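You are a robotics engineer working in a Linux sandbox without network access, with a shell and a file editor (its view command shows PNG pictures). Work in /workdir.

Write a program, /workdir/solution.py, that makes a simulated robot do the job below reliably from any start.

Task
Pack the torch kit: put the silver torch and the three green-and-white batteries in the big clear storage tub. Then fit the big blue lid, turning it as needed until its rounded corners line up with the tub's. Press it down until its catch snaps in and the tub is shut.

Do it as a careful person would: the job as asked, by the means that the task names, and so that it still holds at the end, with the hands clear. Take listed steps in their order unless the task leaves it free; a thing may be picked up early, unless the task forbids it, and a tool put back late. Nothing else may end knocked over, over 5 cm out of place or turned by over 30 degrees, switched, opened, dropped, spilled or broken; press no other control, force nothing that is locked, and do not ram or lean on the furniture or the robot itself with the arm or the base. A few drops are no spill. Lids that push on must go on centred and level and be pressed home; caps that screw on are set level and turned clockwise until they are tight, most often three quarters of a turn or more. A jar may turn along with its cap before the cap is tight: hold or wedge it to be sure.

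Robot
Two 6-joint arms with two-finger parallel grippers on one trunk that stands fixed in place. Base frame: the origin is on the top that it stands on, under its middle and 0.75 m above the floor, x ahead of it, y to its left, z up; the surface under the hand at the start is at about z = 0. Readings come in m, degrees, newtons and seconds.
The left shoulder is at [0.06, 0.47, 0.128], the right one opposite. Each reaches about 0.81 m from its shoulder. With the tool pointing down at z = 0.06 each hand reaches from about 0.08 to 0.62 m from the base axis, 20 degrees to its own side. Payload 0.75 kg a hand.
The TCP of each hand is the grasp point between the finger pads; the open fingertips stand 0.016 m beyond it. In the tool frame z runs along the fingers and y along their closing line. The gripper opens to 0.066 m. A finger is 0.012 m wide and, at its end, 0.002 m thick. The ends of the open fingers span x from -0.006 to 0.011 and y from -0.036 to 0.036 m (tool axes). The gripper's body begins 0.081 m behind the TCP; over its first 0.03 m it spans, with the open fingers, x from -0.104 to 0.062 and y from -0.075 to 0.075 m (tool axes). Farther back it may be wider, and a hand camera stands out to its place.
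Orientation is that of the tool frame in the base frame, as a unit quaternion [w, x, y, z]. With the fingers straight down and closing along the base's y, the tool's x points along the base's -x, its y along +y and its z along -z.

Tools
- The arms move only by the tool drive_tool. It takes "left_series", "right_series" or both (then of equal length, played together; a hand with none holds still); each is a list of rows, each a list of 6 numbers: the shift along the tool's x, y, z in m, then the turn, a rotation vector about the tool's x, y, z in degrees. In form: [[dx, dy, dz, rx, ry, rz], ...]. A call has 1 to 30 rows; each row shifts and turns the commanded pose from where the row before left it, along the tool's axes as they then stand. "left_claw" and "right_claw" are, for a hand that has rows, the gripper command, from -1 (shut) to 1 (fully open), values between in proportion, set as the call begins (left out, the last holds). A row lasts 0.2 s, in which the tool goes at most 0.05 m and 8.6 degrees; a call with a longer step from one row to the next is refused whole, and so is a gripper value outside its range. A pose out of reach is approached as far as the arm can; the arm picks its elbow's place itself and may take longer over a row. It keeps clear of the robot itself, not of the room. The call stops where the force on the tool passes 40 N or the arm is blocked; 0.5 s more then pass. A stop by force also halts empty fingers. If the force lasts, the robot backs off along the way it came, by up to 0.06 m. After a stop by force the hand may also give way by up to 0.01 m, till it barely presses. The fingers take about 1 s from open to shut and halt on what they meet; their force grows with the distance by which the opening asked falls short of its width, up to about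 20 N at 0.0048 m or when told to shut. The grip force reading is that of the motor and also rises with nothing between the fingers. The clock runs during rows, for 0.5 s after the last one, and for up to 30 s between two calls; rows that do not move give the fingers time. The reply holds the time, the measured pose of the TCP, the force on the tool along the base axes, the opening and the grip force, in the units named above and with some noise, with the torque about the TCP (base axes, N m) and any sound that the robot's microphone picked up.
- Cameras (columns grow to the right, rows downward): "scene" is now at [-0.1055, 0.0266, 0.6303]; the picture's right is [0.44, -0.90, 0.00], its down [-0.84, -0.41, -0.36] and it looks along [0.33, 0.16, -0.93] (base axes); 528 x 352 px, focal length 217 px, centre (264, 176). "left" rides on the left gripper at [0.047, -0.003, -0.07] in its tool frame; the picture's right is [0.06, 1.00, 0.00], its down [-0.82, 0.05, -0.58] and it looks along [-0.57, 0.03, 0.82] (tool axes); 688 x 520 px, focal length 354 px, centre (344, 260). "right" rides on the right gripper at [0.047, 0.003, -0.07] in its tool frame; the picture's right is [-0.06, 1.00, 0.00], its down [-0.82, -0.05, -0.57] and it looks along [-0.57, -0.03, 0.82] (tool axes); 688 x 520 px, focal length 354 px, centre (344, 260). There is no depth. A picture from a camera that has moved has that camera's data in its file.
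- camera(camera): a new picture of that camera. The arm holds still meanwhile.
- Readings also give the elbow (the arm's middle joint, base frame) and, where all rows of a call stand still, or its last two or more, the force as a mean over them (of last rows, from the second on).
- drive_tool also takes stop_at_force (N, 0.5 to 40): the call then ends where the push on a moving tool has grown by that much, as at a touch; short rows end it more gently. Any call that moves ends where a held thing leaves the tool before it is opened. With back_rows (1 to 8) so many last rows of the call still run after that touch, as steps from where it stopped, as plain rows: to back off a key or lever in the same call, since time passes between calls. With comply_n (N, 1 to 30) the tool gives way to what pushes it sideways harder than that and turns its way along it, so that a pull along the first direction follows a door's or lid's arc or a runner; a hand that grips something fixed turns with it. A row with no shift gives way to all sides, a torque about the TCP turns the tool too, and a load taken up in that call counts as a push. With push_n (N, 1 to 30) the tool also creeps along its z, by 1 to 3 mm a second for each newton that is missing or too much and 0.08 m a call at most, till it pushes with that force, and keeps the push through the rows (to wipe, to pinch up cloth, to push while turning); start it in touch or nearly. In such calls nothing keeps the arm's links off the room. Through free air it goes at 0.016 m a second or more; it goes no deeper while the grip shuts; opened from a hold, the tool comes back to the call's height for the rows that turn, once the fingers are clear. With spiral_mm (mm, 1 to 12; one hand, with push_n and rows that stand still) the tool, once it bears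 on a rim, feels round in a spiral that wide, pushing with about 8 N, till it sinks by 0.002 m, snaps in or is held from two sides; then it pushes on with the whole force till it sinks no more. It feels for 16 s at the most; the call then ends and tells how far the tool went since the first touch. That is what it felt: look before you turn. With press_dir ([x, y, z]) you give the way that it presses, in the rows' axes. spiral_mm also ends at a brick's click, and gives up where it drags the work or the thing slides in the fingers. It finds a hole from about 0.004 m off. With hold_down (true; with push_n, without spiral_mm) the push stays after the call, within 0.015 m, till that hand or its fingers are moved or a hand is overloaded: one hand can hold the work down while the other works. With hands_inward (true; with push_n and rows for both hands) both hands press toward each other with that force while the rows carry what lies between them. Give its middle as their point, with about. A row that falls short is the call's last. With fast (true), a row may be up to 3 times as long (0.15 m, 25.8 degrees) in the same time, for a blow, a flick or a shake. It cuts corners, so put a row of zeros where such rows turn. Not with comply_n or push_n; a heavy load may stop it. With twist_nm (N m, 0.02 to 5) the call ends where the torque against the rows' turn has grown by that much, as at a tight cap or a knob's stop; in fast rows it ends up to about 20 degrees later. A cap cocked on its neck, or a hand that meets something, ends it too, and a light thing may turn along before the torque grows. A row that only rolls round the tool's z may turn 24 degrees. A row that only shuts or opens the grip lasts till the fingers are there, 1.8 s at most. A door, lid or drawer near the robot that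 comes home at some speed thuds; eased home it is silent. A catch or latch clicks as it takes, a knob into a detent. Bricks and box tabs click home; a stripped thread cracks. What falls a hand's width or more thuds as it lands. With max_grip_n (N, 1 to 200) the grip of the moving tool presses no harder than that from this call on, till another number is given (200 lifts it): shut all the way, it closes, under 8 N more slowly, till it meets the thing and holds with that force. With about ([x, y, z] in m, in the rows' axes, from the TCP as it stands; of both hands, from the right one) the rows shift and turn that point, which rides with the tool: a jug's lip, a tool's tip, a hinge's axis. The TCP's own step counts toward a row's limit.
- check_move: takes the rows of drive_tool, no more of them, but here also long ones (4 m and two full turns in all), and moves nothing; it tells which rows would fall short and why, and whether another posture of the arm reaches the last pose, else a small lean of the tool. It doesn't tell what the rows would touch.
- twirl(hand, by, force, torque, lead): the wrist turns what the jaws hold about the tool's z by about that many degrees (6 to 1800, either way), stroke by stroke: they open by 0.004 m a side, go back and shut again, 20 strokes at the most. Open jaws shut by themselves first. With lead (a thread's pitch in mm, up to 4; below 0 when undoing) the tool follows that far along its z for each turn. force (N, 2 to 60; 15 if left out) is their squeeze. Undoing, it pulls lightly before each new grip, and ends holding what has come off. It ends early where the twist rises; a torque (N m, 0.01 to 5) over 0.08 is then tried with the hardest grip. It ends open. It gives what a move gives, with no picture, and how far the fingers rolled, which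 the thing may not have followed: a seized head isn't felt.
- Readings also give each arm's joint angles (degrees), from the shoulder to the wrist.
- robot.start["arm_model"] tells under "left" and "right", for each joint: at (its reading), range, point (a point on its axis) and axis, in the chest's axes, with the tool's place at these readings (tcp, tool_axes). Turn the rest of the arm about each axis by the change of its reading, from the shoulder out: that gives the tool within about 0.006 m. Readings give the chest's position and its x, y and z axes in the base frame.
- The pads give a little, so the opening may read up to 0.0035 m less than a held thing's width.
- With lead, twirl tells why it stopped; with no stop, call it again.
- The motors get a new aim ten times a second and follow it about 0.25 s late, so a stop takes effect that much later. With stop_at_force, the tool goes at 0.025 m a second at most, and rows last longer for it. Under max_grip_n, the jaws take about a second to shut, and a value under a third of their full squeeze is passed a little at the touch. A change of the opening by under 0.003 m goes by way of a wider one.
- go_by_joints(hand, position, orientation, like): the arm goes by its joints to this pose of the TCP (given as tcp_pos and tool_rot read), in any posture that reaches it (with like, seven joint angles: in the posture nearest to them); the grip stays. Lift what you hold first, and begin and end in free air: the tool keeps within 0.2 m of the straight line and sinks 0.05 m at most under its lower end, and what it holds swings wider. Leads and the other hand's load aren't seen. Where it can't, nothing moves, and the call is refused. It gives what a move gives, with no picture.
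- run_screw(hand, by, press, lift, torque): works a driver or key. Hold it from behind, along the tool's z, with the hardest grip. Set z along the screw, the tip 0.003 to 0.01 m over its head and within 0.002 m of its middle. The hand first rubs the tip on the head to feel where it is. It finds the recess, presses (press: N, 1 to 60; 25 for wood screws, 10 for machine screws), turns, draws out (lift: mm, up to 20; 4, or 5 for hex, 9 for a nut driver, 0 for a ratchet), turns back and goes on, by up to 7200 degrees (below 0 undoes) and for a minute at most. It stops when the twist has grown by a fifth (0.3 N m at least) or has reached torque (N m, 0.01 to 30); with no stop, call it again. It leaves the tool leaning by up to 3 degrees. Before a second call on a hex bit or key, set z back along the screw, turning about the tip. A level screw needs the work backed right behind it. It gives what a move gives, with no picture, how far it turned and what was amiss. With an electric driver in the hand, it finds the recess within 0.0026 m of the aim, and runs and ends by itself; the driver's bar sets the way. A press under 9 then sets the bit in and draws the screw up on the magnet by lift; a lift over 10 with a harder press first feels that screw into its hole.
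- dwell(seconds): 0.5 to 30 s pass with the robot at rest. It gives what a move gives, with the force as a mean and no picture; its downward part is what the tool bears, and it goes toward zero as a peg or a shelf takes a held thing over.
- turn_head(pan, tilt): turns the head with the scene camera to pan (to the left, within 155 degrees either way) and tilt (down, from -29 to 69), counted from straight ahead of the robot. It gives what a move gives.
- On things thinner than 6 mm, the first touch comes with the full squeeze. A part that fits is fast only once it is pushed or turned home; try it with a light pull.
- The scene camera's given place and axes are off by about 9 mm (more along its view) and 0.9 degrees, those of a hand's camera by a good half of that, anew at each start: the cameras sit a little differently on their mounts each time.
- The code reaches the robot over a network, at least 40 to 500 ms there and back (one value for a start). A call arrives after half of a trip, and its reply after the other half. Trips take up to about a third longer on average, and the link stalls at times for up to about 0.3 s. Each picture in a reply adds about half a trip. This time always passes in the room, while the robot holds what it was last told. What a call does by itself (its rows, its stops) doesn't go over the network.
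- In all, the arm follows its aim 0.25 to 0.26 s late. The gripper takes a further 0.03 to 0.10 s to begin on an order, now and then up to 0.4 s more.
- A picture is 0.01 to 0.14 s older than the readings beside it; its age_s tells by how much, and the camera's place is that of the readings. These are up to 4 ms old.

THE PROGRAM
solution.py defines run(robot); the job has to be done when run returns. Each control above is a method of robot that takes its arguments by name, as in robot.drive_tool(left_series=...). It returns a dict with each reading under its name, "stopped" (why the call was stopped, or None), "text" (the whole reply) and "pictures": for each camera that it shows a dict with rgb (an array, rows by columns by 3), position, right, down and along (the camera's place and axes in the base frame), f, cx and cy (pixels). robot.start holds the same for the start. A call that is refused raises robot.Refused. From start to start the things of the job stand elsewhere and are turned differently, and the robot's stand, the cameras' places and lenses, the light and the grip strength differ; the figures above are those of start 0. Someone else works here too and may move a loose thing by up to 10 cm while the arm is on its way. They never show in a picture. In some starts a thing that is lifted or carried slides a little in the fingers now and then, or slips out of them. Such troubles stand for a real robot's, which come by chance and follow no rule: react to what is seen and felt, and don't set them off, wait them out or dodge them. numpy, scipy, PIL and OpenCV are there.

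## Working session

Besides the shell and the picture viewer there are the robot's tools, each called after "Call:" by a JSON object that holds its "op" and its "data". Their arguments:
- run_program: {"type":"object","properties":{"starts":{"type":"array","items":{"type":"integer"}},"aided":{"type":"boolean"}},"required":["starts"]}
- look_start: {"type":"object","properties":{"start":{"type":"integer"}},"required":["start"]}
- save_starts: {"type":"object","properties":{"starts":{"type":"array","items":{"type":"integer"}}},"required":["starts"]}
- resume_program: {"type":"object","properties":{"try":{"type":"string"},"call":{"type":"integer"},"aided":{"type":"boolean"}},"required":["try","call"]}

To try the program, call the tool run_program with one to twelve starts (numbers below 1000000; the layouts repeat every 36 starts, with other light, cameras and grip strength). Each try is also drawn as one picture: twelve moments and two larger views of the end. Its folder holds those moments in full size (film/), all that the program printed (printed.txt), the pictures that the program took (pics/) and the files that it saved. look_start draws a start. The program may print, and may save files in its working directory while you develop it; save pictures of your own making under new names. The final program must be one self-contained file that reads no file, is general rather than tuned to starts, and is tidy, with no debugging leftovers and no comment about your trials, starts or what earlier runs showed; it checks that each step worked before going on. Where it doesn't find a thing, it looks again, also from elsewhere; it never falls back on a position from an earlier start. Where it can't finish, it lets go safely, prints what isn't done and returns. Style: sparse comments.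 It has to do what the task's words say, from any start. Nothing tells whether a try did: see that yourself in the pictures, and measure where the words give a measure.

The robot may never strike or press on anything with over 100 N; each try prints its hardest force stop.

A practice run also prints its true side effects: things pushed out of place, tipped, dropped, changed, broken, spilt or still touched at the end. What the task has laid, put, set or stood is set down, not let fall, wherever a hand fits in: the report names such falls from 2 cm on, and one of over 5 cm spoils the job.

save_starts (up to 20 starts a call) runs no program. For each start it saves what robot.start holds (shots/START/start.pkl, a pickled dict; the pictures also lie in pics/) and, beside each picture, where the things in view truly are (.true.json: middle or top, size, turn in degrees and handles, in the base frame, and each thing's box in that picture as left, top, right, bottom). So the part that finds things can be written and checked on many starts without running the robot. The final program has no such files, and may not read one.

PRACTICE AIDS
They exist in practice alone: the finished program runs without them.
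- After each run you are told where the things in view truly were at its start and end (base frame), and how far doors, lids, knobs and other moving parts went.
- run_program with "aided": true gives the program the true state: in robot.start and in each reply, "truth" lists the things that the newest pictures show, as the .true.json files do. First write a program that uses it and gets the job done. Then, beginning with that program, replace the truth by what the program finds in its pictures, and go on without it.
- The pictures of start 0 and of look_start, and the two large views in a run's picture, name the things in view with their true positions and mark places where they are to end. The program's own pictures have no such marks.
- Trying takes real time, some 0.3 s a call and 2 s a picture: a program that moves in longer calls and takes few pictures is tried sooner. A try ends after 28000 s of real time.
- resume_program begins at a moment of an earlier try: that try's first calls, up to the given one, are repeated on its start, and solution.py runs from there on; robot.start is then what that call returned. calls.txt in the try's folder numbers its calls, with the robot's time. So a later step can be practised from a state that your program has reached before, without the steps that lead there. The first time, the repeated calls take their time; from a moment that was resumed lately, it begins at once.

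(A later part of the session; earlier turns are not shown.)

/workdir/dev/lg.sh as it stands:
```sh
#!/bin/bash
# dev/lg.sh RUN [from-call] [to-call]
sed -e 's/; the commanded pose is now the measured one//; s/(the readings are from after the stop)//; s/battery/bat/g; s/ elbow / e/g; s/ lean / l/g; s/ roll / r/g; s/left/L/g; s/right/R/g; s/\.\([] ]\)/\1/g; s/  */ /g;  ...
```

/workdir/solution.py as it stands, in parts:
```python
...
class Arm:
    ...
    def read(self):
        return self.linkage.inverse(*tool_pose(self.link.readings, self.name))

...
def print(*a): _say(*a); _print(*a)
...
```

```bash
cd /workdir && wc -l src/*.py && cat mk.sh && cat src/f_job.py
```

```text
  165 src/a_geom.py
  461 src/b_vision.py
  162 src/c_room.py
  336 src/d_arm.py
  192 src/e_plan.py
  752 src/f_job.py
 2068 total
#!/bin/bash
cd /workdir; cat src/*.py > solution.py
if [ "$1" != final ]; then cat dev/dbg.py >> solution.py; if [ -n "$1" ]; then cat $1 >> solution.py; fi; fi
python -c "import solution" && wc -l solution.py


# ---------------------------------------------------------------- the job

KIT = Counter({TORCH: 1, BATTERY: 3})
CRAMPED = 0.14


class Survey:
    """Finds the things and keeps track of them."""

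    def __init__(self, robot):
        self.link, self.room, self.rng = Link(robot), Room(), np.random.default_rng(1)
        self.arms = self.room.arms = [Arm(name, self.link, self.room, self.rng) for name in ("left", "right")]
        self.head, self.facing = Eye("scene", robot.start), None
        self.sightings, self.landmarks, self.rejected = [], {}, []

    def overview(self, y):
        pan = round(np.degrees(np.arctan2(y, 0.55)) / 5) * 5
        if self.facing is None or abs(pan - self.facing) > 5:
            self.link.call("turn_head", pan=float(pan), tilt=62.0)
            self.facing = pan
        return self.link.picture(self.head)

    def use(self, arm):
        for other in self.arms:
            if other is not arm:
                other.rest()
        return arm

    def closest(self, point):
        return min(self.arms, key=lambda arm: arm.radius(point))

    def other(self, arm):
        return self.arms[arm is self.arms[0]]

    def tour(self, by_hand=True):
        """Pictures of the table with the middle and reach of what each covers: by the head, then by the hands."""
        self.use(None)
        for y in (0.3, -0.25, 0.0):
            yield self.overview(y), np.array([0.17, y, 0]), np.array([0.25, 0.36, 0])
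        for y, x in product((0.3, 0.45, 0.15, 0.58, 0.0, -0.2, -0.4), (0.3, 0.14, 0.0)) if by_hand else ():
            target = np.array([min(x, self.room.wall - 0.1), y, 0])
            with attempt("A view was left out"):
                yield self.use(self.closest(target)).view(target, (0.25, 0.36), (0, 40)), target, 0.16

    def find(self, kind):
        """The tub or the lid, anywhere on the table."""
        for picture, middle, reach in self.tour():
            for rough in search(picture, kind, middle - reach, middle + reach)[:1]:
                thing = fit(rough, [picture], 0.02, rad(5), upright=True)
                if thing.score > 60:
                    return thing
        raise Trouble(f"the {kind.name} was not found")

    def map_table(self):
        pictures = [self.overview(y) for y in (-0.25, 0.3)]
        self.room.wall = wall_in(pictures) or self.room.wall
        self.room.clutter = [spheres for picture in pictures for spheres in clutter_in(picture, self.room.wall)]

    def get_bearings(self):
        """Keeps high over the unknown table until the arms are calibrated and the things are found."""
        room = self.room
        room.wall, room.level = max((arm.spheres() @ [1, 0, 0, 1]).max() for arm in self.arms), 0.23
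        room.tub = self.find(TUB)
        self.map_table()
        room.level = TUB_TOP
        self.learn(self.overview(room.tub.p[1]))
        for arm in self.arms:
            self.calibrate(self.use(arm))
        self.use(None)
        self.check_tub([self.overview(room.tub.p[1])])
        room.lid = self.find(LID)
        self.map_table()
        room.level = 0.0

    def calibrate(self, arm):
        """Views the tub from many postures, to learn where a hand and its camera truly are."""
        postures, weights = [], np.array([1.5, 2.5, 1.5, 1, 1, 0.8])
        for slant in np.minimum(np.arange(20, 150, 8), 52):
            q, clear = arm.viewpoints(self.room.tub.p + 0.05 * UP, (0.27, 0.42), (0, slant), [self.room.tub])
            if not len(q):
                continue
            novelty = cdist(q * weights, postures * weights).min(1).clip(0, 1.6) if postures else 0
            postures.append(q[np.argmax(novelty - 1.5 * norm((q - arm.q) * JOINT_SCALE) + ramp(clear, 0, 0.06))])
            with attempt("A view was left out"):
                arm.go(postures[-1])
                if self.learn(arm.look()) >= 7:
                    arm.margin = 0.02
                    return
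        raise Trouble(f"the views of the {arm.name} camera do not agree")

    def learn(self, picture):
        """Adds a view of the tub to the calibration. Tells how many views of that camera agree with it."""
        seen = sight_tub(picture, self.room.tub, self.rng)
        if picture.eye is not self.head and norm(seen.p - self.room.tub.p) > 0.006:
            overview = self.overview(self.room.tub.p[1])
            if self.check_tub([overview], 0.006):
                self.learn(overview)
        self.sightings.append(Sighting(picture, seen, self.room.tub))
        calibrate(self.sightings)
        own = [each for each in self.sightings if each.picture.eye is picture.eye]
        for each in own:
            each.seen = max(each.seen, fit(each.landmark, [each.picture], 0.02, rad(5)), key=lambda seen: seen.score)
        calibrate(self.sightings)
        return sum(each.sound and norm(each.seen.p - each.landmark.p) < 0.004 for each in own)

    def check_tub(self, pictures, least=0.0, covered=False):
        """Brings the tub and its contents up to date if it has moved by more than a little; tells by how much."""
        old, new = self.room.tub, sight(self.room.tub, pictures)
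        if new.score < 60:
            if covered:
                return 0.0
            raise Trouble("the tub is not seen where it was")
        twist = yaw_of(old.r.T @ new.r)
        moved = norm(new.p - old.p) + 0.08 * abs(twist)
        if moved <= least:
            return 0.0
        for thing in self.packed():
            thing.p, thing.r = new.p + turn("z", twist) @ (thing.p - old.p), turn("z", twist) @ thing.r
        self.room.tub = Thing(TUB, new.p * [1, 1, 0], turn("z", yaw_of(old.r) + twist), new.score)
        return moved

    def tub_has_gone(self):
        return self.check_tub([self.overview(self.room.tub.p[1])], 0.012, covered=True)

    def in_tub(self, thing):
        return girth(*((thing.p - self.room.tub.p) @ self.room.tub.r)[:2]) < 0.097

    def on_table(self, thing):
        return thing.p[0] < self.room.wall - 0.025 and abs(thing.p[1]) < UNSURVEYED and not self.in_tub(thing)

    def packed(self, kind=None):
        return [thing for thing in self.room.things if self.in_tub(thing) and kind in (None, thing.kind)]

    def missing(self):
        return KIT - Counter(thing.kind for thing in self.packed())

    def loose(self):
        return [thing for thing in self.room.things if not self.in_tub(thing) and thing.kind in self.missing()]

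    def strays(self, picture, middle, reach):
        """The torches and batteries that a picture shows on the table and that are not known yet."""
        known = [(thing, 0.8 * thing.kind.half_length) for thing in self.room.things]
        known += [(thing, 0.02) for thing in self.rejected if picture.eye is self.head]
        return [thing for kind in KIT for thing in spot(picture, kind, middle, reach) if self.on_table(thing)
                and all(norm(thing.p - other.p) > apart for other, apart in known if other.kind is kind)]

    def unfound(self):
        return self.missing() - Counter(thing.kind for thing in self.loose())

    def find_kit(self, by_hand):
        for view in self.tour(by_hand):
            for thing in sorted(self.strays(*view), key=lambda thing: -thing.score):
                if thing.kind in self.unfound():
                    self.room.adopt(thing)
            if not self.unfound():
                return

    def examine(self, thing, picture):
        """Updates a thing from a close picture, or forgets it. Views that differ a little refine the calibration."""
        others = [other for other in self.room.things if other is not thing and other.kind is thing.kind]
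        found = [seen for seen in spot(picture, thing.kind, thing.p, 0.12) if self.on_table(seen)
                 and all(norm(seen.p - other.p) > min(0.02, norm(seen.p - thing.p)) for other in others)]
        if not found:
            self.room.forget(thing)
            self.rejected.append(thing)
            raise Trouble(f"no {thing.kind.name} where one was expected")
        seen = max(found, key=lambda seen: seen.score - 3 * norm(seen.p - thing.p))
        same = thing in self.landmarks and norm(seen.p - thing.p) < 0.028 \
            and abs(wrap(yaw_of(seen.r) - yaw_of(thing.r), np.pi)) < rad(12)
        if not same:
            self.landmarks[thing] = lying(seen)
        # A flat view tells little about the distance.
        ray = (seen.p - picture.position) / norm(seen.p - picture.position)
        across = np.cross(ray, UP) / norm(ray[:2])
        upward, trust = np.cross(across, ray), ramp(-ray[2], 0.5, 0.8)
        seen.information = np.pad(np.outer(across, across) + trust ** 2 * np.outer(upward, upward),
                                  (0, 3)) / (0.1 * thing.kind.half_width) ** 2
        self.sightings.append(Sighting(picture, seen, self.landmarks[thing]))
        if same:
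            calibrate(self.sightings)
        seen, away = self.sightings[-1].seen, np.cross(UP, across)
        ray = seen.p - picture.position
        hit = picture.position + ray * (thing.kind.height - picture.position[2]) / ray[2]
        thing.p = hit + (1 - trust) * ((self.landmarks[thing].p - hit) @ away) * away
        thing.r, thing.score = turn("z", yaw_of(seen.r)), seen.score

    def take_stock(self, picture):
        """Updates the tub's contents from a picture. Gives those laid there that it does not show.

        What was not laid there, but may have fallen in, has to show more plainly."""
        hidden = []
        for kind, count in KIT.items():
            laid = self.packed(kind)
            found = spot(picture, SEEN_IN_TUB[kind], self.room.tub.p, 0.09, TUB_FLOOR)
            for seen in [replace(seen, kind=kind) for seen in found if self.in_tub(seen)][:count]:
                match = min(laid, key=lambda thing: norm(thing.p - seen.p), default=None)
                laid = [thing for thing in laid if thing is not match]
                if norm(match.p - seen.p) > 0.35 * kind.half_length if match else seen.score > 0.5:
                    self.room.forget(match)
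                    self.room.put(seen)
            hidden += laid
        return hidden

    def look_into_tub(self):
        """Gives the things laid in the tub that none of several views shows."""
        arm, least = self.use(self.closest(self.room.tub.p)), None
        for slants in ((0, 20), (15, 30), (0, 30)):
            elsewhere = None if least is None else arm.q + self.rng.normal(0, 0.8, 6)
            picture = arm.view(self.room.tub.p, (0.3, 0.38), slants, [self.room.tub, *self.packed()], elsewhere)
            self.check_tub([picture], 0.005)
            hidden = self.take_stock(picture)
            least = hidden if least is None else min(hidden, least, key=len)
            if not hidden and not self.missing():
                break
        return least

    def locate_lid(self):
        """Finds the lid however it lies: on the table, on the tub or leaning against it."""
        self.use(None)
        overview, guesses = self.overview(self.room.lid.p[1]), []
        for lift in (0.0, 0.05, LID_SEAT):
            guesses += search(overview, LID, np.array([0, -0.6]), np.array([0.4, 0.6]), 2, lift, 0.6)[:1]
        if not guesses:
            raise Trouble("the lid was not found")
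        lid = self.room.lid = tumbled(guesses, [overview], self.rng)
        arm = self.closest(lid.p)
        arm.grip(0.01, 1)
        with self.room.expecting([[(*lid.p, 0.16)]]):
            picture = arm.view(lid.p, (0.36, 0.45), (0, 45), [lid])
        lid = tumbled([lid, *guesses], [overview, picture], self.rng)
        self.room.lid = lying(lid) if lid.p[2] < 0.012 else lid
        self.check_tub([overview, picture], 0.008, covered=True)


class Job(Survey):
    def __init__(self, robot):
        super().__init__(robot)
        self.tries, self.taken, self.low_side = Counter(), None, 0
        self.checked = self.lid_handled = self.closed = False

    # ---- handling

    def enter(self, station):
        """Goes to a station's entry. Beside the tub it stops above the rim first, to see that the tub has stayed."""
        arm, p = station.arm, station.p + station.lead
        hover = arm.linkage.inverse(p + max(TUB_TOP + 0.04 - p[2], 0) * UP, station.r)
        above, there = arm.gaps(np.array([hover, arm.linkage.inverse(station.p, station.r)]))
        beside = there[TO_TUB] < 0.1
        for q in [hover] * bool(beside and above.min() > 0.012) + [station.entry]:
            arm.go(q)
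            if beside and self.tub_has_gone():
                raise Trouble("the tub has been moved")

    def close_on(self, grip, opening):
        """Goes down until the fingertips touch, narrows the jaws, touches again and closes them."""
        station, arm = grip.station, grip.station.arm
        arm.lower(*station.above(0.02))
        arm.settle(*station.above(0.018), 0.004)
        arm.lower(*station.above(0.005), 0.003)
        for width in (min(grip.width + 0.007, OPEN), opening):
            if arm.touch(station.p, station.r) > max(0.008, 0.7 * grip.load.kind.height):
                raise Trouble("the fingers came down on something")
            if grip.load.kind is BATTERY and arm.centre(station.p, station.r) > 0.008:
                raise Trouble("the fingers did not get to the battery")
            arm.grip(width)

    def take(self, grip):
        station, arm = grip.station, grip.station.arm
        self.close_on(grip, 0.0)
        if not -0.005 < arm.width - grip.width < 0.004:
            raise Trouble(f"the fingers missed the {grip.load.kind.name}")
        arm.load = grip.load
        self.room.forget(grip.thing)
        self.taken = replace(grip, station=replace(station, p=arm.pose[0] + station.stroke, r=arm.pose[1]))
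        if station.stroke.any():
            arm.slide(self.taken.station.p + 0.004 * UP, station.r, 0.004)
        arm.slide(self.taken.station.above(0.05)[0], station.r, 0.007)

    def land(self, arm, p, r, early=0.014):
        """Lowers the load until it touches, which it may do early if it hangs lower than it was taken."""
        if arm.lower(p + 0.006 * UP, r) > early:
            raise Trouble("something is in the way")
        arm.touch(p, r)
        if arm.width < EMPTY:
            raise Trouble(f"the {arm.load.kind.name} has left the fingers")

    def let_go(self, arm):
        laid = arm.held
        arm.grip(min(arm.width + (0.016 if laid.kind is LID else 0.012), OPEN), 4)
        arm.load = None
        self.room.put(laid)

    def check_hold(self, arm, picture):
        self.low_side = swung(picture, arm.load, *arm.pose)
        if self.low_side:
            raise Trouble("the torch has swung down in the fingers")
< truncated lines 310-450 >
...length * thing.r[:, 0])).all():
                break
            del self.landmarks[thing]
        return arm

    def approach(self, grip):
        """Goes to the entry of a grip and corrects it by what the hand sees from there."""
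        arm, thing = self.use(grip.station.arm), grip.thing
        arm.grip(grip.opening, 3)
        self.enter(grip.station)
        picture = arm.look()
        if thing.kind is BATTERY:
            self.examine(thing, picture)
        elif agreement(picture, thing) < 0.3:
            raise Trouble("the torch is not under the hand")
        grip, moved = grip.following(thing)
        if moved > 0.009:
            raise Trouble(f"the {thing.kind.name} is not under the hand")
        return grip

    def shove(self, battery, grip, shove):
        """Pushes a battery out with another one from where the robot lets no finger go."""
        self.inspect(grip.thing)
        self.inspect(battery, shove)
        plan = self.plan_shove(battery, [grip.thing])
        if not plan:
            raise Trouble("no way to push the battery out")
        (grip, shove), arm = plan, shove.arm
        self.take(self.approach(grip))
        arm.go(shove.entry)
        arm.lower(*shove.above(0.02))
        arm.settle(*shove.above(0.015), 0.003)
        self.land(arm, shove.p, shove.r)
        p = np.array([*shove.p[:2], arm.pose[0][2] + 0.001])
        arm.settle(p, shove.r, 0.002)
        battery.p = battery.p + 0.6 * shove.stroke
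        arm.slide(p + shove.stroke, shove.r, 0.003)
        arm.slide(p + shove.stroke + 0.7 * shove.lead, shove.r)
        self.put_back(arm)

    def drag(self, battery, grip):
        """Draws a battery out along the table with a light pinch that would not bear it."""
        self.inspect(battery, grip.station)
        grip = self.plan_drag(battery)
        if not grip:
            raise Trouble("no way to draw the battery out")
        self.close_on(self.approach(grip), grip.width - 0.002)
        arm, stroke = grip.station.arm, grip.station.stroke
        battery.p = battery.p + stroke
        arm.slide(arm.pose[0] + stroke + 0.001 * UP, arm.pose[1], 0.004)
        arm.grip(min(grip.width + 0.012, OPEN), 4)
        arm.slide(arm.pose[0] + 0.05 * UP, arm.pose[1])

    def extricate(self, battery):
        """Works on a battery that lies by an arm's base, if it is hard to take there. Tells whether it did."""
        plan, tries = self.plan_move(battery, self.destination), self.tries
        if plan and plan[0].station.cost + tries[battery, "take"] < 2.8:
            tries[battery, "take"] += 1
            return False
        helpers = [thing for thing in self.loose() if thing.kind is BATTERY and thing is not battery]
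        grip, plan = self.plan_drag(battery), self.plan_shove(battery, helpers)
        costs = {"shove": plan[1].cost if plan else np.inf, "drag": grip.station.cost + 1 if grip else np.inf,
                 "clear": 9 + 20 * tries[battery, "clear"] if helpers else np.inf, "take": 25}
        way = min(costs, key=lambda way: costs[way] + 1.5 * tries[battery, way])
        tries[battery, way] += 1
        if way == "shove":
            self.shove(battery, *plan)
        elif way == "drag":
            self.drag(battery, grip)
        elif way == "clear":
            helper = max(helpers, key=lambda thing: self.closest(thing.p).radius(thing.p))
            self.move(helper, self.inspect(helper), self.clearing)
        return way != "take"

    def move(self, thing, seen_by, destination):
        plan = self.plan_move(thing, destination)
        if plan and plan[0].station.arm is not seen_by:
            self.inspect(thing, plan[0].station)
            plan = self.plan_move(thing, destination)
        if not plan:
            raise Trouble(f"no way to move the {thing.kind.name}")
        self.take(self.approach(plan[0]))
        self.lay(*plan, destination)

    def descend(self, place, tolerance):
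        """Brings the load down to just above its place. Tells whether the tub has stayed where it was meanwhile."""
        arm = place.arm
        arm.rise()
        if arm.load.kind is TORCH:
            self.check_hold(arm, arm.look())
        arm.go(place.entry)
        picture = arm.look()
        if self.check_tub([picture, self.overview(self.room.tub.p[1])], 0.005) > tolerance:
            return False
        if arm.load.kind is TORCH:
            self.check_hold(arm, picture)
        for height in (0.125, 0.08, 0.035):
            if height < place.lead[2] - 0.025:
                short = arm.lower(*place.above(height))
                if height > 0.05 and self.tub_has_gone():
                    return False
                if short > 0.02:
                    raise Trouble("something is in the way")
        return True

    def lay(self, grip, place, destination):
        arm = place.arm
        for tolerance in (0.005, 0.007, 0.01, 0.012):
            if self.descend(place, tolerance):
                self.land(arm, place.p, place.r, 0.038)
                self.let_go(arm)
                return arm.slide(place.p + place.lead, place.r, 0.01)
            place = destination(grip)
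            if not place:
                raise Trouble(f"no place for the {grip.thing.kind.name}")
        raise Trouble("the tub does not stay in place")

    def cramped(self, thing):
        return thing.kind is BATTERY and self.closest(thing.p).radius(thing.p) < CRAMPED

    def rank(self, thing):
        """The torch goes first, then the batteries by an arm's base from the outermost on, then the easiest others."""
        arm = self.closest(thing.p)
        if thing.kind is TORCH or self.cramped(thing):
            return -arm.radius(thing.p) - (thing.kind is TORCH)
        return min((grip.station.cost for grip in grips(arm, thing, STYLES[BATTERY])), default=np.inf)

    def stow(self, thing):
        self.landmarks.clear()
        arm = self.inspect(thing)
        if not (self.cramped(thing) and self.extricate(thing)):
            self.move(thing, arm, self.destination)

    def pack(self):
        """One step of the packing. While a battery is cramped, the one most in the open is kept to push it with."""
        if self.unfound():
            self.find_kit(by_hand=False)
        order = sorted(self.loose(), key=self.rank)
        if order:
            kept = any(map(self.cramped, order)) and max(order, key=lambda thing: self.closest(thing.p).radius(thing.p)
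                                                         * (thing.kind is BATTERY))
            thing = min(order, key=lambda thing: self.tries[thing] // 4 + 2 * (thing is kept))
            self.tries[thing] += 1
            self.stow(thing)
        elif self.missing():
            if self.tries:
                self.look_into_tub()
            if self.missing():
                self.find_kit(by_hand=True)
        else:
            for thing in self.look_into_tub():
                if any(stray.kind is thing.kind for view in self.tour(False) for stray in self.strays(*view)):
                    self.room.forget(thing)
            self.checked = not self.missing()

    # ---- the lid

    def plan_lid(self, candidates):
        """A pinch on the lid and a way to hold it on the tub, with a free way between them."""
        options = [(grip, seat) for grip in candidates for seat in seats(grip, self.room.tub)]
        for grip, seat in sorted(options, key=lambda pair: pair[0].station.cost + pair[1].cost)[:12]:
            ends = [replace(end, p=end.p * [1, 1, 0] + LID_CARRY * UP)
                    for end in (grip.thing, absolute(grip.load, seat.p, seat.r))]
            if seat.arm.level_route(grip.load, *ends, [grip.thing]) \
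                    and (seat.arm.load or seat.arm.reaches(grip.station, grip.opening)):
                return grip, seat
        raise Trouble("no way to bring the lid onto the tub")

    def watch(self, arm, expected=()):
        """Puts a hand where its camera sees the tub from the side, clear of what will come there."""
        room = self.room
        arm.grip(0.01, 1)
        with room.expecting(expected):
            for slants in ((48, 62), (30, 50)):
                with attempt("A view was left out"):
                    return arm.view(room.tub.p + 0.08 * UP, (0.33, 0.43), slants, [room.tub, room.lid])
        raise Trouble("no view of the tub")

    def reference(self, picture):
        """The tub as the hand that looks on sees it, errors of its camera included."""
        self.check_tub([picture, self.overview(self.room.tub.p[1])], 0.005, covered=True)
        return fit(self.room.tub, [picture], 0.005, rad(1), (6, 4, 3, 2, 2))

    def make_room(self, least):
        """Draws the open tub a little away from the wall if that leaves less than a gap for the lid."""
        room = self.room
        self.use(None)
        self.check_tub([self.overview(room.tub.p[1])], 0.002)
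        gap = room.wall - (ring(*LID_RINGS[0]) @ room.tub.r.T + room.tub.p)[:, 0].max()
        stations = [each for arm in self.arms for each in hooks(arm, room.tub, 0.012 - gap)] if gap < least else []
        if stations:
            station = min(stations, key=lambda station: station.cost)
            arm = station.arm
            arm.grip(0.002, 3)
            arm.go(station.entry)
            arm.lower(station.p, station.r)
            arm.slide(station.p + station.stroke, station.r, 0.003)
            arm.slide(station.p, station.r)
            arm.slide(station.p + station.lead, station.r, 0.008)
            self.look_into_tub()

    def pinch(self, grip):
        room, arm = self.room, grip.station.arm
        arm.grip(grip.opening, 3)
        self.enter(grip.station)
        room.lid = sight(room.lid, [arm.look(), self.overview(room.lid.p[1])], room.lid.p[2] < 0.005)
        grip, moved = grip.following(room.lid)
        if room.lid.score < 50 or moved > 0.013:
            raise Trouble("the lid is not under the hand")
        self.take(grip)
        self.link.snaps = 0

    def sight_held(self, arm, pictures):
        """Brings up to date how the lid hangs in the hand."""
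        lid = sight(arm.held, pictures, upright=False)
        if lid.score < 45 * len(pictures):
            pictures = [each.look() for each in self.arms] + [self.overview(arm.held.p[1])]
            lid = tumbled([lid, arm.held], pictures, self.rng)
        if lid.score < 30:
            raise Trouble("the lid is not seen in the hand")
        arm.load = relative(lid, *arm.pose)

    def steer(self, arm, tub, height, tolerance):
        """Brings the lid to a height above the tub as the other hand sees both. Fails if the tub has moved."""
        for count in range(6):
            arm.settle(*arm.holding(over(tub, arm.held, height)), tolerance / 2)
            picture = self.other(arm).look()
            self.sight_held(arm, [picture])
            if height > 0.125 and self.check_tub([picture, self.overview(tub.p[1])], 0.009, covered=True):
                return False
            aside, askew = misfit(tub, arm.held, height)
            if aside < tolerance and askew < tolerance + 0.002:
                break
            if count > 1 and max(aside, askew) > 0.008:
                raise Trouble("the lid does not follow the hand")
        return True

    def seat(self, arm, tub):
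        """Lowers the lid until its groove takes the tub's rim, aiming a little differently each time."""
        for aside in (0.0, 0.0015, 0.0015, 0.002):
            aim = replace(tub, p=tub.p + aside * heading(self.rng.uniform(0, 2 * np.pi)))
            self.steer(arm, aim, 0.113, 0.0013)
            arm.settle(*arm.holding(over(aim, arm.held, 0.108)), 0.001)
            self.land(arm, *arm.holding(over(aim, arm.held, LID_SEAT)))
            if sight(arm.held, [self.other(arm).look()], upright=False).p[2] - tub.p[2] < LID_SEAT + 0.003:
                break
        self.let_go(arm)
        arm.slide(arm.pose[0] + 0.05 * UP, arm.pose[1], 0.008)

    def fit_lid(self):
        grip, seat = self.plan_lid([grip for arm in self.arms for grip in pinches(arm, self.room.lid)])
        arm, observer = seat.arm, self.other(seat.arm)
        arm.rest()
        tub = self.reference(self.watch(observer, [arm.spheres(q) for q in (seat.entry, grip.station.entry)]))
        self.pinch(grip)
        for _ in range(4):
            arm.slide(arm.pose[0] + (LID_CARRY - arm.held.p[2]) * UP, arm.pose[1], 0.008)
            self.sight_held(arm, [arm.look(), self.overview(arm.held.p[1])])
            arm.carry(over(self.room.tub, absolute(grip.load, seat.p, seat.r), LID_CARRY))
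            if tub.score < 120:
                tub = self.reference(observer.look())
            if self.steer(arm, tub, LID_CARRY, 0.02) and self.steer(arm, tub, 0.13, 0.004):
                self.seat(arm, tub)
                self.room.lid = sight(self.room.lid, [observer.look()], upright=False)
                return
            grip, seat = self.plan_lid([replace(grip, thing=arm.held, load=arm.load)])
            tub = self.reference(self.watch(observer, [arm.spheres(seat.entry)]))
        raise Trouble("the tub does not stay in place")

    def press_lid(self):
        room = self.room
        middle = room.lid.p + LID_PANEL * UP
        stations = [station for arm in self.arms for station in presses(arm, room.lid, room.tub, middle)]
        if not stations:
            raise Trouble("no way to press on the lid")
        station = min(stations, key=lambda station: station.cost)
        arm = self.use(station.arm)
        arm.grip(0.002, 3)
        arm.go(station.entry)
        arm.lower(*station.above(0.006))
        arm.touch(station.p, station.r)
        for force in (22, 32):
            arm.press(force)
            if self.link.snaps:
                break
        arm.slide(*station.above(0.05), 0.008)
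        room.lid = sight(room.lid, [self.watch(arm)], upright=False)

    def shut(self):
        room = self.room
        if self.lid_handled:
            self.locate_lid()
        if norm((room.lid.p - room.tub.p)[:2]) > 0.23:
            self.make_room(0.009 if self.lid_handled else 0.004)
        self.lid_handled = True
        if not self.link.snaps or misfit(room.tub, room.lid, LID_SEAT)[0] > 0.03:
            self.fit_lid()
        if misfit(room.tub, room.lid, LID_SEAT)[0] < 0.012 or self.link.snaps:
            self.press_lid()
            self.closed = self.link.snaps > 0 and misfit(room.tub, room.lid, LID_SEAT)[1] < 0.007


def run(robot):
    job = Job(robot)
    if job.insist(job.get_bearings, lambda: True, 2) and job.insist(job.pack, lambda: job.checked, 30):
        job.link.snaps = 0
        job.insist(job.shut, lambda: job.closed, 8)
    with attempt("Could not let go"):
        job.recover()
    with attempt("Could not park the arms"):
        job.use(None)
    for kind, count in (job.missing() if job.room.tub else KIT).items():
        print(f"Not done: {count} x {kind.name} not in the tub")
    print("The tub is shut." if job.closed else "Not done: the tub is not shut")
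```

```bash
cd /workdir && for r in 178 179 181; do echo == $r; W=170 dev/lg.sh 052_start$r | grep -n -B4 -A4 "Setback"; done
```

```text
== 178
50-[694 #290] room: wall-tub 137 tub at [289 -161 0] err [3.1 2.7 0 ] yaw 0.4 sc 117.00
51-[694 #290] pinch R e136 c0.4 l30 r12 [-6.8 -122.6 20.6] aside [0 0 0] seat R e119 c0.2 l30 r11 [0.8 -122.7 120.6]
52-[708 #295] reference [0.9 -1.5 0.1] [0.5 -0.1 -0.4] 248.0
53-[733 #308] drive trouble stopped in row 7 (R hand): the held thing L the tool aim [-45.1 -6.8 133.6 37.4 49.2 -72.3] read [-45.5 -5.3 134 38.1 48.9 -73.6] rows 7 pos [295
54:[733 #308] Setback: stopped in row 7 (R hand): the held thing L the tool
55-[752 #317] locate lid at [294 -450 0] err [3.9 2.6 0 ] yaw 0.2 sc 157.00 tilt 0 [{'name': 'blue tub lid', 'centre': [0.29, -0.453, 0.007], 'size': [0.257, 0.257, 0.014], 
56-[778 #328] stock hidden 0 ['bat at [345 -191 7] err [9.1 2.5 -4 ] yaw 0.4 sc 0.74', 'bat at [263 -114 7] err [5.8 4.6 -4 ] yaw 0.4 sc 0.74', 'torch at [266 -174 18] err [
57-[778 #328] room: wall-tub 137 tub at [289 -161 0] err [4.1 2.7 0 ] yaw 0.4 sc 117.00
58-[778 #328] pinch R e136 c0.3 l30 r12 [-6.2 -122.6 20.6] aside [0 0 0] seat R e119 c0.2 l30 r12 [0.8 -122.7 120.6]
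== 179
39-[486 #280] shove None
40-[498 #283] see l bat at [85 384 7] err [4.2 -0.4 0 ] yaw -1.8 sc 0.79 el 58
41-[501 #287] drag? ('L e118 c5.0 l43 r12', 0.032)
42-[508 #293] see l bat at [85 384 7] err [4.1 -0.3 0 ] yaw -1.6 sc 0.80 el 57
43:[522 #297] Setback: the fingers came down on something
44-[533 #303] see l bat at [84 383 7] err [3.5 -0.5 0 ] yaw -1.5 sc 0.77 el 57
45-[536 #319] grip L e120 c6.7 l38 r16 w 0.014 0.032 place L e60 c1.7 l25 r14 [238.1 -11.2 35.7]
46-[536 #328] drag? ('L e119 c6.0 l41 r24', 0.032)
47-[536 #328] shove None
== 181
5-[148 #64] agreement 0.59
6-[164 #72] took w 0.0267 from-plan [0.2 -0.2 1.8] torch at [239 265 69] err [6.2 -1.8 0.6] yaw -1.2 sc 0.79
7-[167 #74] swung -0.0 z 217 [(array([8.1, 2 , 35.2]), 108)]
8-[184 #79] swung -0.0 z 299 [(array([5.7, -2.5, 36 ]), 116)]
9:[203 #88] Setback: something is in the way
10-[255 #105] see l torch at [298 305 18] err [3.8 4.6 6 ] yaw -1.5 sc 0.76 el 70
11-[255 #105] grip L e115 c0.1 l0 r0 w 0.0294 0.054 place L e58 c0.9 l6 r6 [170.2 61.5 21.8]
12-[261 #111] agreement 0.71
13-[277 #119] took w 0.0264 from-plan [-0.3 -0.1 2.2] torch at [297 304 71] err [4.4 4.8 8.5] yaw -0.8 sc 0.76
--
54-[737 #331] pinch R e126 c0.2 l30 r12 [5.9 -122.6 20.6] aside [0 0 0] seat R e70 c0.5 l30 r11 [1 -122.7 120.6]
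55-[744 #335] reference [1.3 0.1 -0.2] [0.1 -0.6 0.2] 274.0
56-[768 #350] took w 0.0162 from-plan [-3.2 -1.4 -1.7] lid at [186 -224 46] err [-2.4 -0.6 -2.6] yaw 0.1 sc 114.00
57-[772 #351] drive trouble stopped in row 15 (R hand): the held thing L the tool aim [21.2 -10.6 112.3 20.8 99.1 16.7] read [21.4 -9.3 113.1 20.4 98.2 16.7] rows 15 pos [19
58:[772 #351] Setback: stopped in row 15 (R hand): the held thing L the tool
59-[789 #358] locate lid at [187 -245 0] err [-1 -1 0] yaw 0.9 sc 187.00 tilt 0 [{'name': 'blue tub lid', 'centre': [0.188, -0.244, 0.007], 'size': [0.257, 0.257, 0.014], 'y
60-[796 #361] room: wall-tub 237 tub at [187 74 -0] err [-1 0.4 -0 ] yaw -0.6 sc 166.00
61-[799 #363] pinch R e127 c0.1 l30 r12 [8.4 -122.5 20.6] aside [0 0 0] seat R e70 c0.5 l30 r12 [1 -122.7 120.6]
62-[805 #367] reference [1.2 -0.1 -0.1] [0 -0.6 0.3] 263.0
```

```bash
cd /workdir && sed -n 300,450p src/f_job.py
```

```text
    def swing_down(self, arm):
        """Sets the low end of a hanging torch on the table and swings the hand round it. Gives the pose to end in."""
        taken, axis = self.taken, self.taken.load.r[:, 0]
        side = self.low_side or np.sign(axis[0])
        slid = replace(taken, load=replace(taken.load, p=0.06 * side * np.sign(axis[0]) * axis))
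        for span in (0.04, 0.12):
            for place in places(slid, taken.thing.p * [1, 1, 0], span, [0.17], run=0.12 * side)[:1]:
                arm.go(place.entry)
                run = place.lead * [1, 1, 0]
                height = 0.07 + arm.lower(place.p + run + 0.07 * UP, place.r, force=14)
                for along, up in ((0.55, 0.96), (0.23, 0.85), (0.0, 0.68)):
                    arm.slide(place.p + along * run + up * height * UP, place.r, 0.004)
                return place.p, place.r
        return None

    def put_back(self, arm):
        p, r, kind = self.taken.station.p, self.taken.station.r, arm.load.kind
        if kind is LID:
            arm.rise(arm.pose[0][2] + LID_CARRY - arm.held.p[2])
            arm.load = self.taken.load
            arm.carry(absolute(arm.load, p + 0.12 * UP, r))
        else:
            arm.rise()
            if kind is BATTERY and (place := self.clearing(self.taken)):
                p, r = place.p, place.r
                arm.go(place.entry)
            elif kind is TORCH and (end := self.swing_down(arm)):
                p, r = end
            else:
                arm.go(arm.linkage.inverse(p + 0.06 * UP, r))
        arm.lower(p + 0.006 * UP, r)
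        if arm.touch(p, r) > 0.05 and self.tries["put back"] < 3:
            self.tries["put back"] += 1
            raise Trouble(f"the {kind.name} has not come down")
        self.let_go(arm)
        arm.slide(arm.pose[0] + 0.04 * UP, r)

    def recover(self):
        """Empties the hands and takes them up."""
        self.link.call("dwell", seconds=1.0)
        for arm in self.arms:
            if arm.load and arm.width < EMPTY:
                fallen, arm.load = lying(arm.held), None
                if fallen.kind is LID or not self.in_tub(fallen):
                    self.room.put(fallen)
            if arm.load:
                self.put_back(arm)
            elif arm.pose[0][2] < 0.13:
                arm.grip(min(arm.width + 0.012, OPEN), 4)
            arm.rise()

    def insist(self, step, done, tries):
        upset = False
        for _ in range(tries):
            with attempt("Setback"):
                if upset:
                    upset = any(arm.load for arm in self.arms)
                    self.recover()
                upset = True
                step()
                upset = False
                if done():
                    return True
        return False

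    # ---- packing

    def destination(self, grip):
        """A place in the tub, or else one on the table from which the other arm can go on."""
        room, arm, thing = self.room, grip.station.arm, grip.thing
        floor = room.tub.p + TUB_FLOOR * UP
        span, lifts = (0.014, (0.27, 0.235, 0.2, 0.17, 0.135)) if thing.kind is TORCH else (0.066, (0.145, 0.13))
        found = places(grip, floor, span, lifts)[:1]
        if not found and thing.kind is TORCH:
            found = places(grip, floor, span, lifts, ignore=self.packed())[:1]
        heir = self.closest(room.tub.p)
        if not (found and found[0].cost < 3.5) and heir is not arm and heir.radius(thing.p) > 0.58:
            between = np.array([0.17, room.tub.p[1] + 0.14 * np.sign(thing.p[1] - room.tub.p[1]), 0])
            found += [place for place in places(grip, between, 0.08, [0.07, 0.035 + thing.kind.hang], heir)
                      if not self.in_tub(place) and heir.radius(place.p) < 0.57][:1]
        return min(found, key=lambda place: place.cost, default=None)

    def clearing(self, grip):
        """A place on the table where a hand can take a battery at any lean."""
        arm = grip.station.arm
        x, y = grid(np.arange(0.1, 0.3, 0.02), np.arange(0.2, 0.4, 0.02) * np.sign(arm.linkage.shoulder[1]))
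        spots = np.column_stack([x, y, 0 * x])
        space = self.room.distances(spots + 0.05 * UP, arm, [grip.thing]).min(1)
        return next(iter(places(grip, spots[space.argmax()], 0.01, [0.07])), None)

    def plan_move(self, thing, destination):
        """The grip on a thing and the place for it that are the easiest together, if there are any."""
        options = [grip for arm in self.arms for grip in grips(arm, thing, STYLES[thing.kind])]
        for grip in options:
            grip.station.cost += (grip.station.arm is not self.closest(thing.p)) * max(self.tries[thing] - 2, 0)
        best, least, tried = None, np.inf, {arm: set() for arm in self.arms}
        for grip in sorted(options, key=lambda grip: grip.station.cost):
            station, arm = grip.station, grip.station.arm
            key = grip.width, *np.round(grip.load.r[:, 0], 1)
            if least < station.cost + 1:
                break
            if len(tried[arm]) < (5 if best else 20) and key not in tried[arm] and arm.reaches(station, grip.opening):
                tried[arm].add(key)
                place = destination(grip)
                if place and station.cost + place.cost < least:
                    best, least = (grip, place), station.cost + place.cost
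        return best

    def plan_drag(self, battery):
        arm = self.closest(battery.p)
        outward = (battery.p - arm.linkage.shoulder) * [1, 1, 0] / arm.radius(battery.p)
        for veer in rad([0, -35, 35]):
            options = grips(arm, battery, STYLES[BATTERY], 0.035 * turn("z", veer) @ outward)
            for grip in sorted(options, key=lambda grip: grip.station.cost)[:10]:
                if arm.reaches(grip.station, grip.opening):
                    return grip
        return None

    def plan_shove(self, battery, helpers):
        """A grip on one end of another battery and a shove with it, if there are any."""
        arm, holds = self.closest(battery.p), {}
        for helper in helpers:
            for grip in sorted(grips(arm, helper, BY_ONE_END), key=lambda grip: grip.station.cost):
                holds.setdefault((*np.round(np.abs(grip.load.p), 3), grip.load.p[0] > 0), grip)
        options = [(grip, shove) for grip in holds.values() if grip.load.p[2] > 0.006
                   for shove in shoves(grip, battery)[:3]]
        for grip, shove in sorted(options, key=lambda pair: pair[0].station.cost + pair[1].cost)[:12]:
            if arm.reaches(shove, grip.width) and arm.reaches(grip.station, grip.opening):
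                return grip, shove
        return None

    def inspect(self, thing, station=None):
        """Looks closely at a thing: with the nearest hand, or from near a station with the hand that goes there."""
        arm = self.use(station.arm if station else self.closest(thing.p))
        arm.grip(OPEN, 1)
        distances = (0.28, 0.36) if thing.kind is TORCH else (0.14, 0.24) if station else (0.17, 0.28)
        for _ in range(2):
            picture = arm.view(thing.p, distances, (0, 40), [thing], station and station.entry)
            self.examine(thing, picture)
            if picture.covers(thing.p + np.outer([-1.1, 1.1], thing.kind.half_length * thing.r[:, 0])).all():
                break
            del self.landmarks[thing]
        return arm

    def approach(self, grip):
        """Goes to the entry of a grip and corrects it by what the hand sees from there."""
        arm, thing = self.use(grip.station.arm), grip.thing
        arm.grip(grip.opening, 3)
        self.enter(grip.station)
        picture = arm.look()
        if thing.kind is BATTERY:
```

```bash
cd /workdir && python dev/sheet.py 052 && echo ok
```

```text
ok
```

View /tmp/sheet.png

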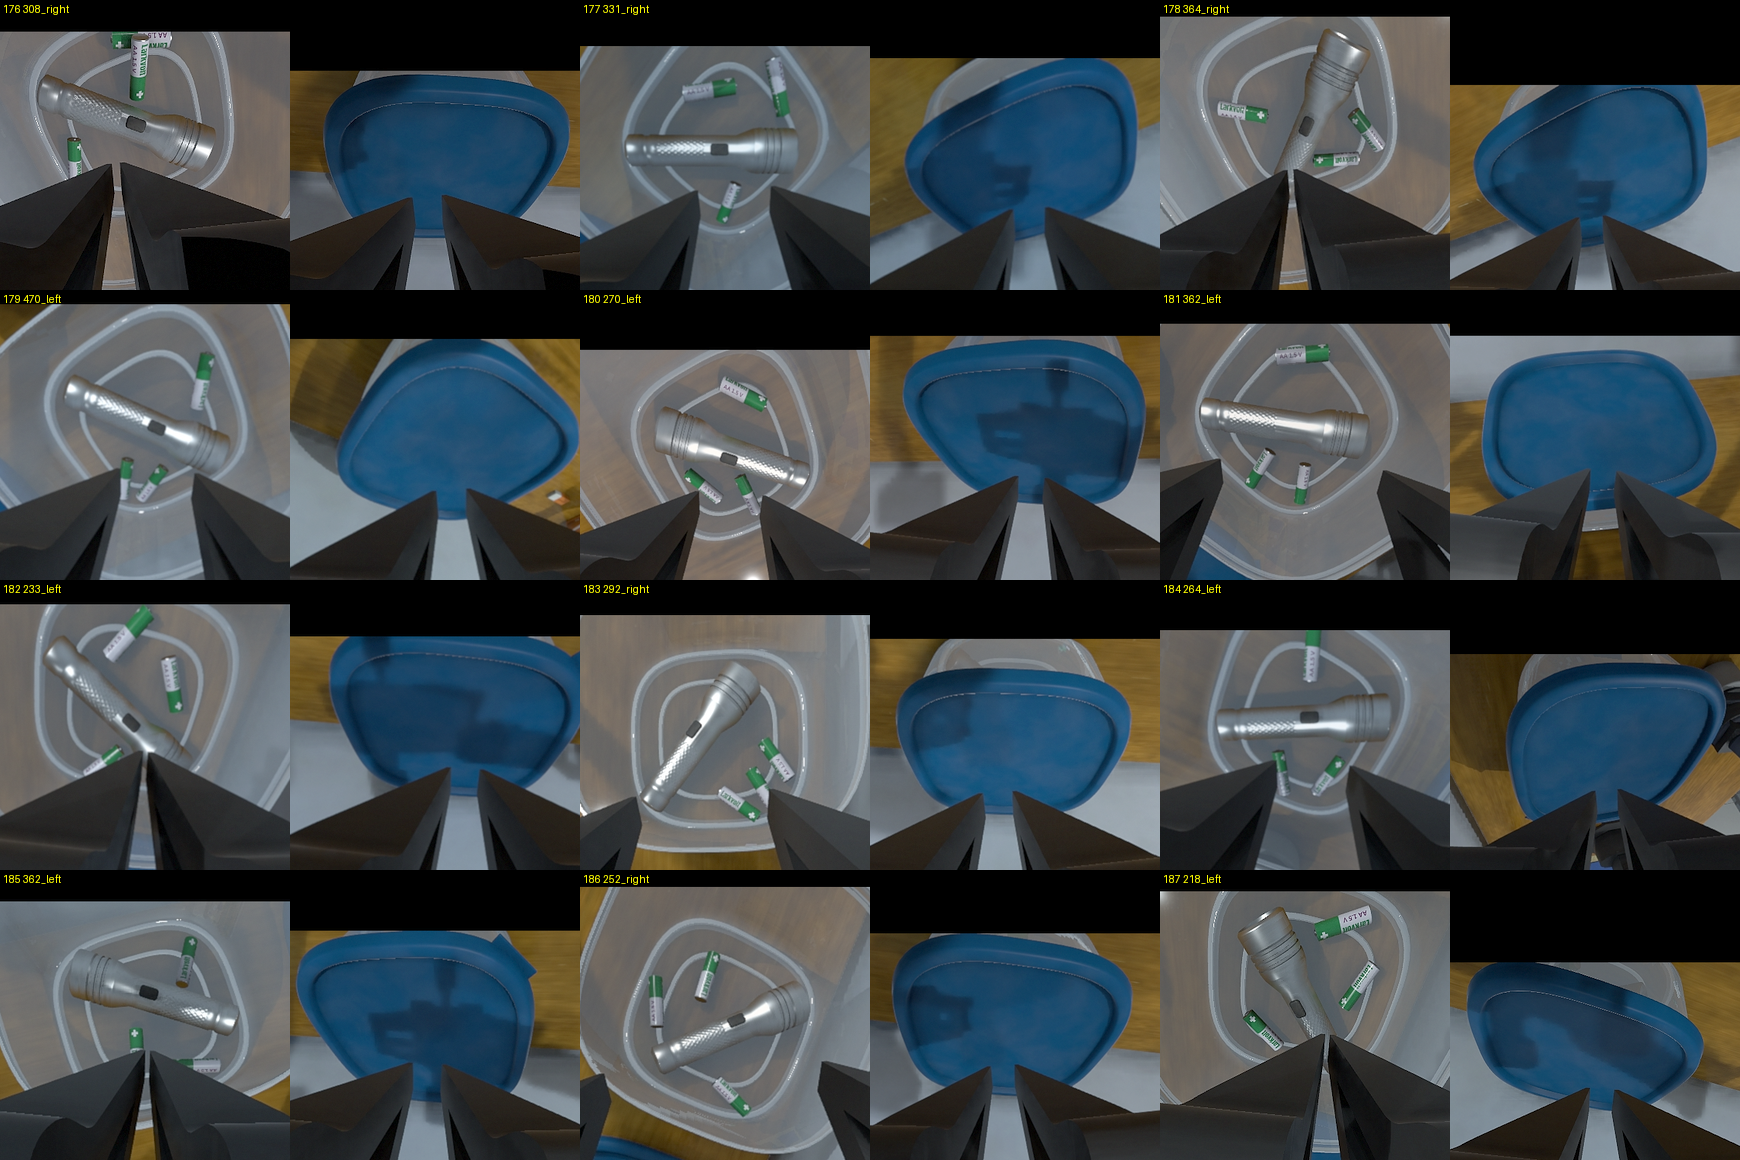

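```bash
cd /workdir && ./mk.sh final && (python -m pyflakes solution.py 2>/dev/null || echo "no pyflakes") ; awk 'length>120' solution.py | wc -l; grep -n -i -E "truth|debug|dbg|open\(|imwrite|\.save|pickle|start [0-9]|trial" solution.py; grep -n "print(" solution.py; grep -n "#" solution.py | head -40; python - <<'E'
import ast,re,collections
s=open('/workdir/solution.py').read()
t=ast.parse(s)
names=collections.Counter(re.findall(r'[A-Za-z_]\w*',s))
for n in ast.walk(t):
    if isinstance(n,(ast.FunctionDef,ast.ClassDef)) and names[n.name]<2: print('unused',n.name)
    if isinstance(n,(ast.Import,ast.ImportFrom)):
        for a in n.names:
            if names[(a.asname or a.name)]<2: print('unused import',a.name)
for n in t.body:
    if isinstance(n,ast.Assign):
        for x in ast.walk(n.targets[0]):
            if isinstance(x,ast.Name) and names[x.id]<2: print('unused const',x.id)
E
```

```text
2068 solution.py
no pyflakes
0
809:        print(f"{otherwise}: {trouble}")
2067:        print(f"Not done: {count} x {kind.name} not in the tub")
2068:    print("The tub is shut." if job.closed else "Not done: the tub is not shut")
21:# Tub and lid are rounded squares; their rings are given as (half width, height).
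29:# ---------------------------------------------------------------- geometry
168:# ---------------------------------------------------------------- vision
629:# ---------------------------------------------------------------- free space
631:# Spheres (x, y, z, radius) in the tool frame: half of one finger when shut, the hand's body, the wrist.
640:# An arm's base, and the wider spheres that the robot keeps its hand out of.
645:# Comfortable gaps to the joint limits, the arm, its base, the table, the wall, the tub, the robot and loose things.
791:# ---------------------------------------------------------------- motion
793:# A joint stays behind its aim by its friction; the upper arm's friction and sag grow per metre of stretch.
796:STRETCHED = rad(62)  # With a straighter elbow, the force reading is mostly friction and the arm is soft.
1127:# ---------------------------------------------------------------- grips and places
1241:    # Pushed end on, a battery slides along its axis; pushed from the side, it swings round its far end.
1256:    stub = replace(load, kind=replace(BATTERY, half_length=0.019))  # Its tip may come right up to the base.
1319:# ---------------------------------------------------------------- the job
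1490:        # A flat view tells little about the distance.
1559:    # ---- handling
1681:    # ---- packing
1910:    # ---- the lid
unused __post_init__
```

```bash
cd /workdir && cat src/*.py | cmp - solution.py && cp solution.py dev/keep/sol_053.py && md5sum solution.py && ls runs | tail -3
```

```text
84a67eae3c61b881af37f5b840e281f8  solution.py
052_start185
052_start186
052_start187
```

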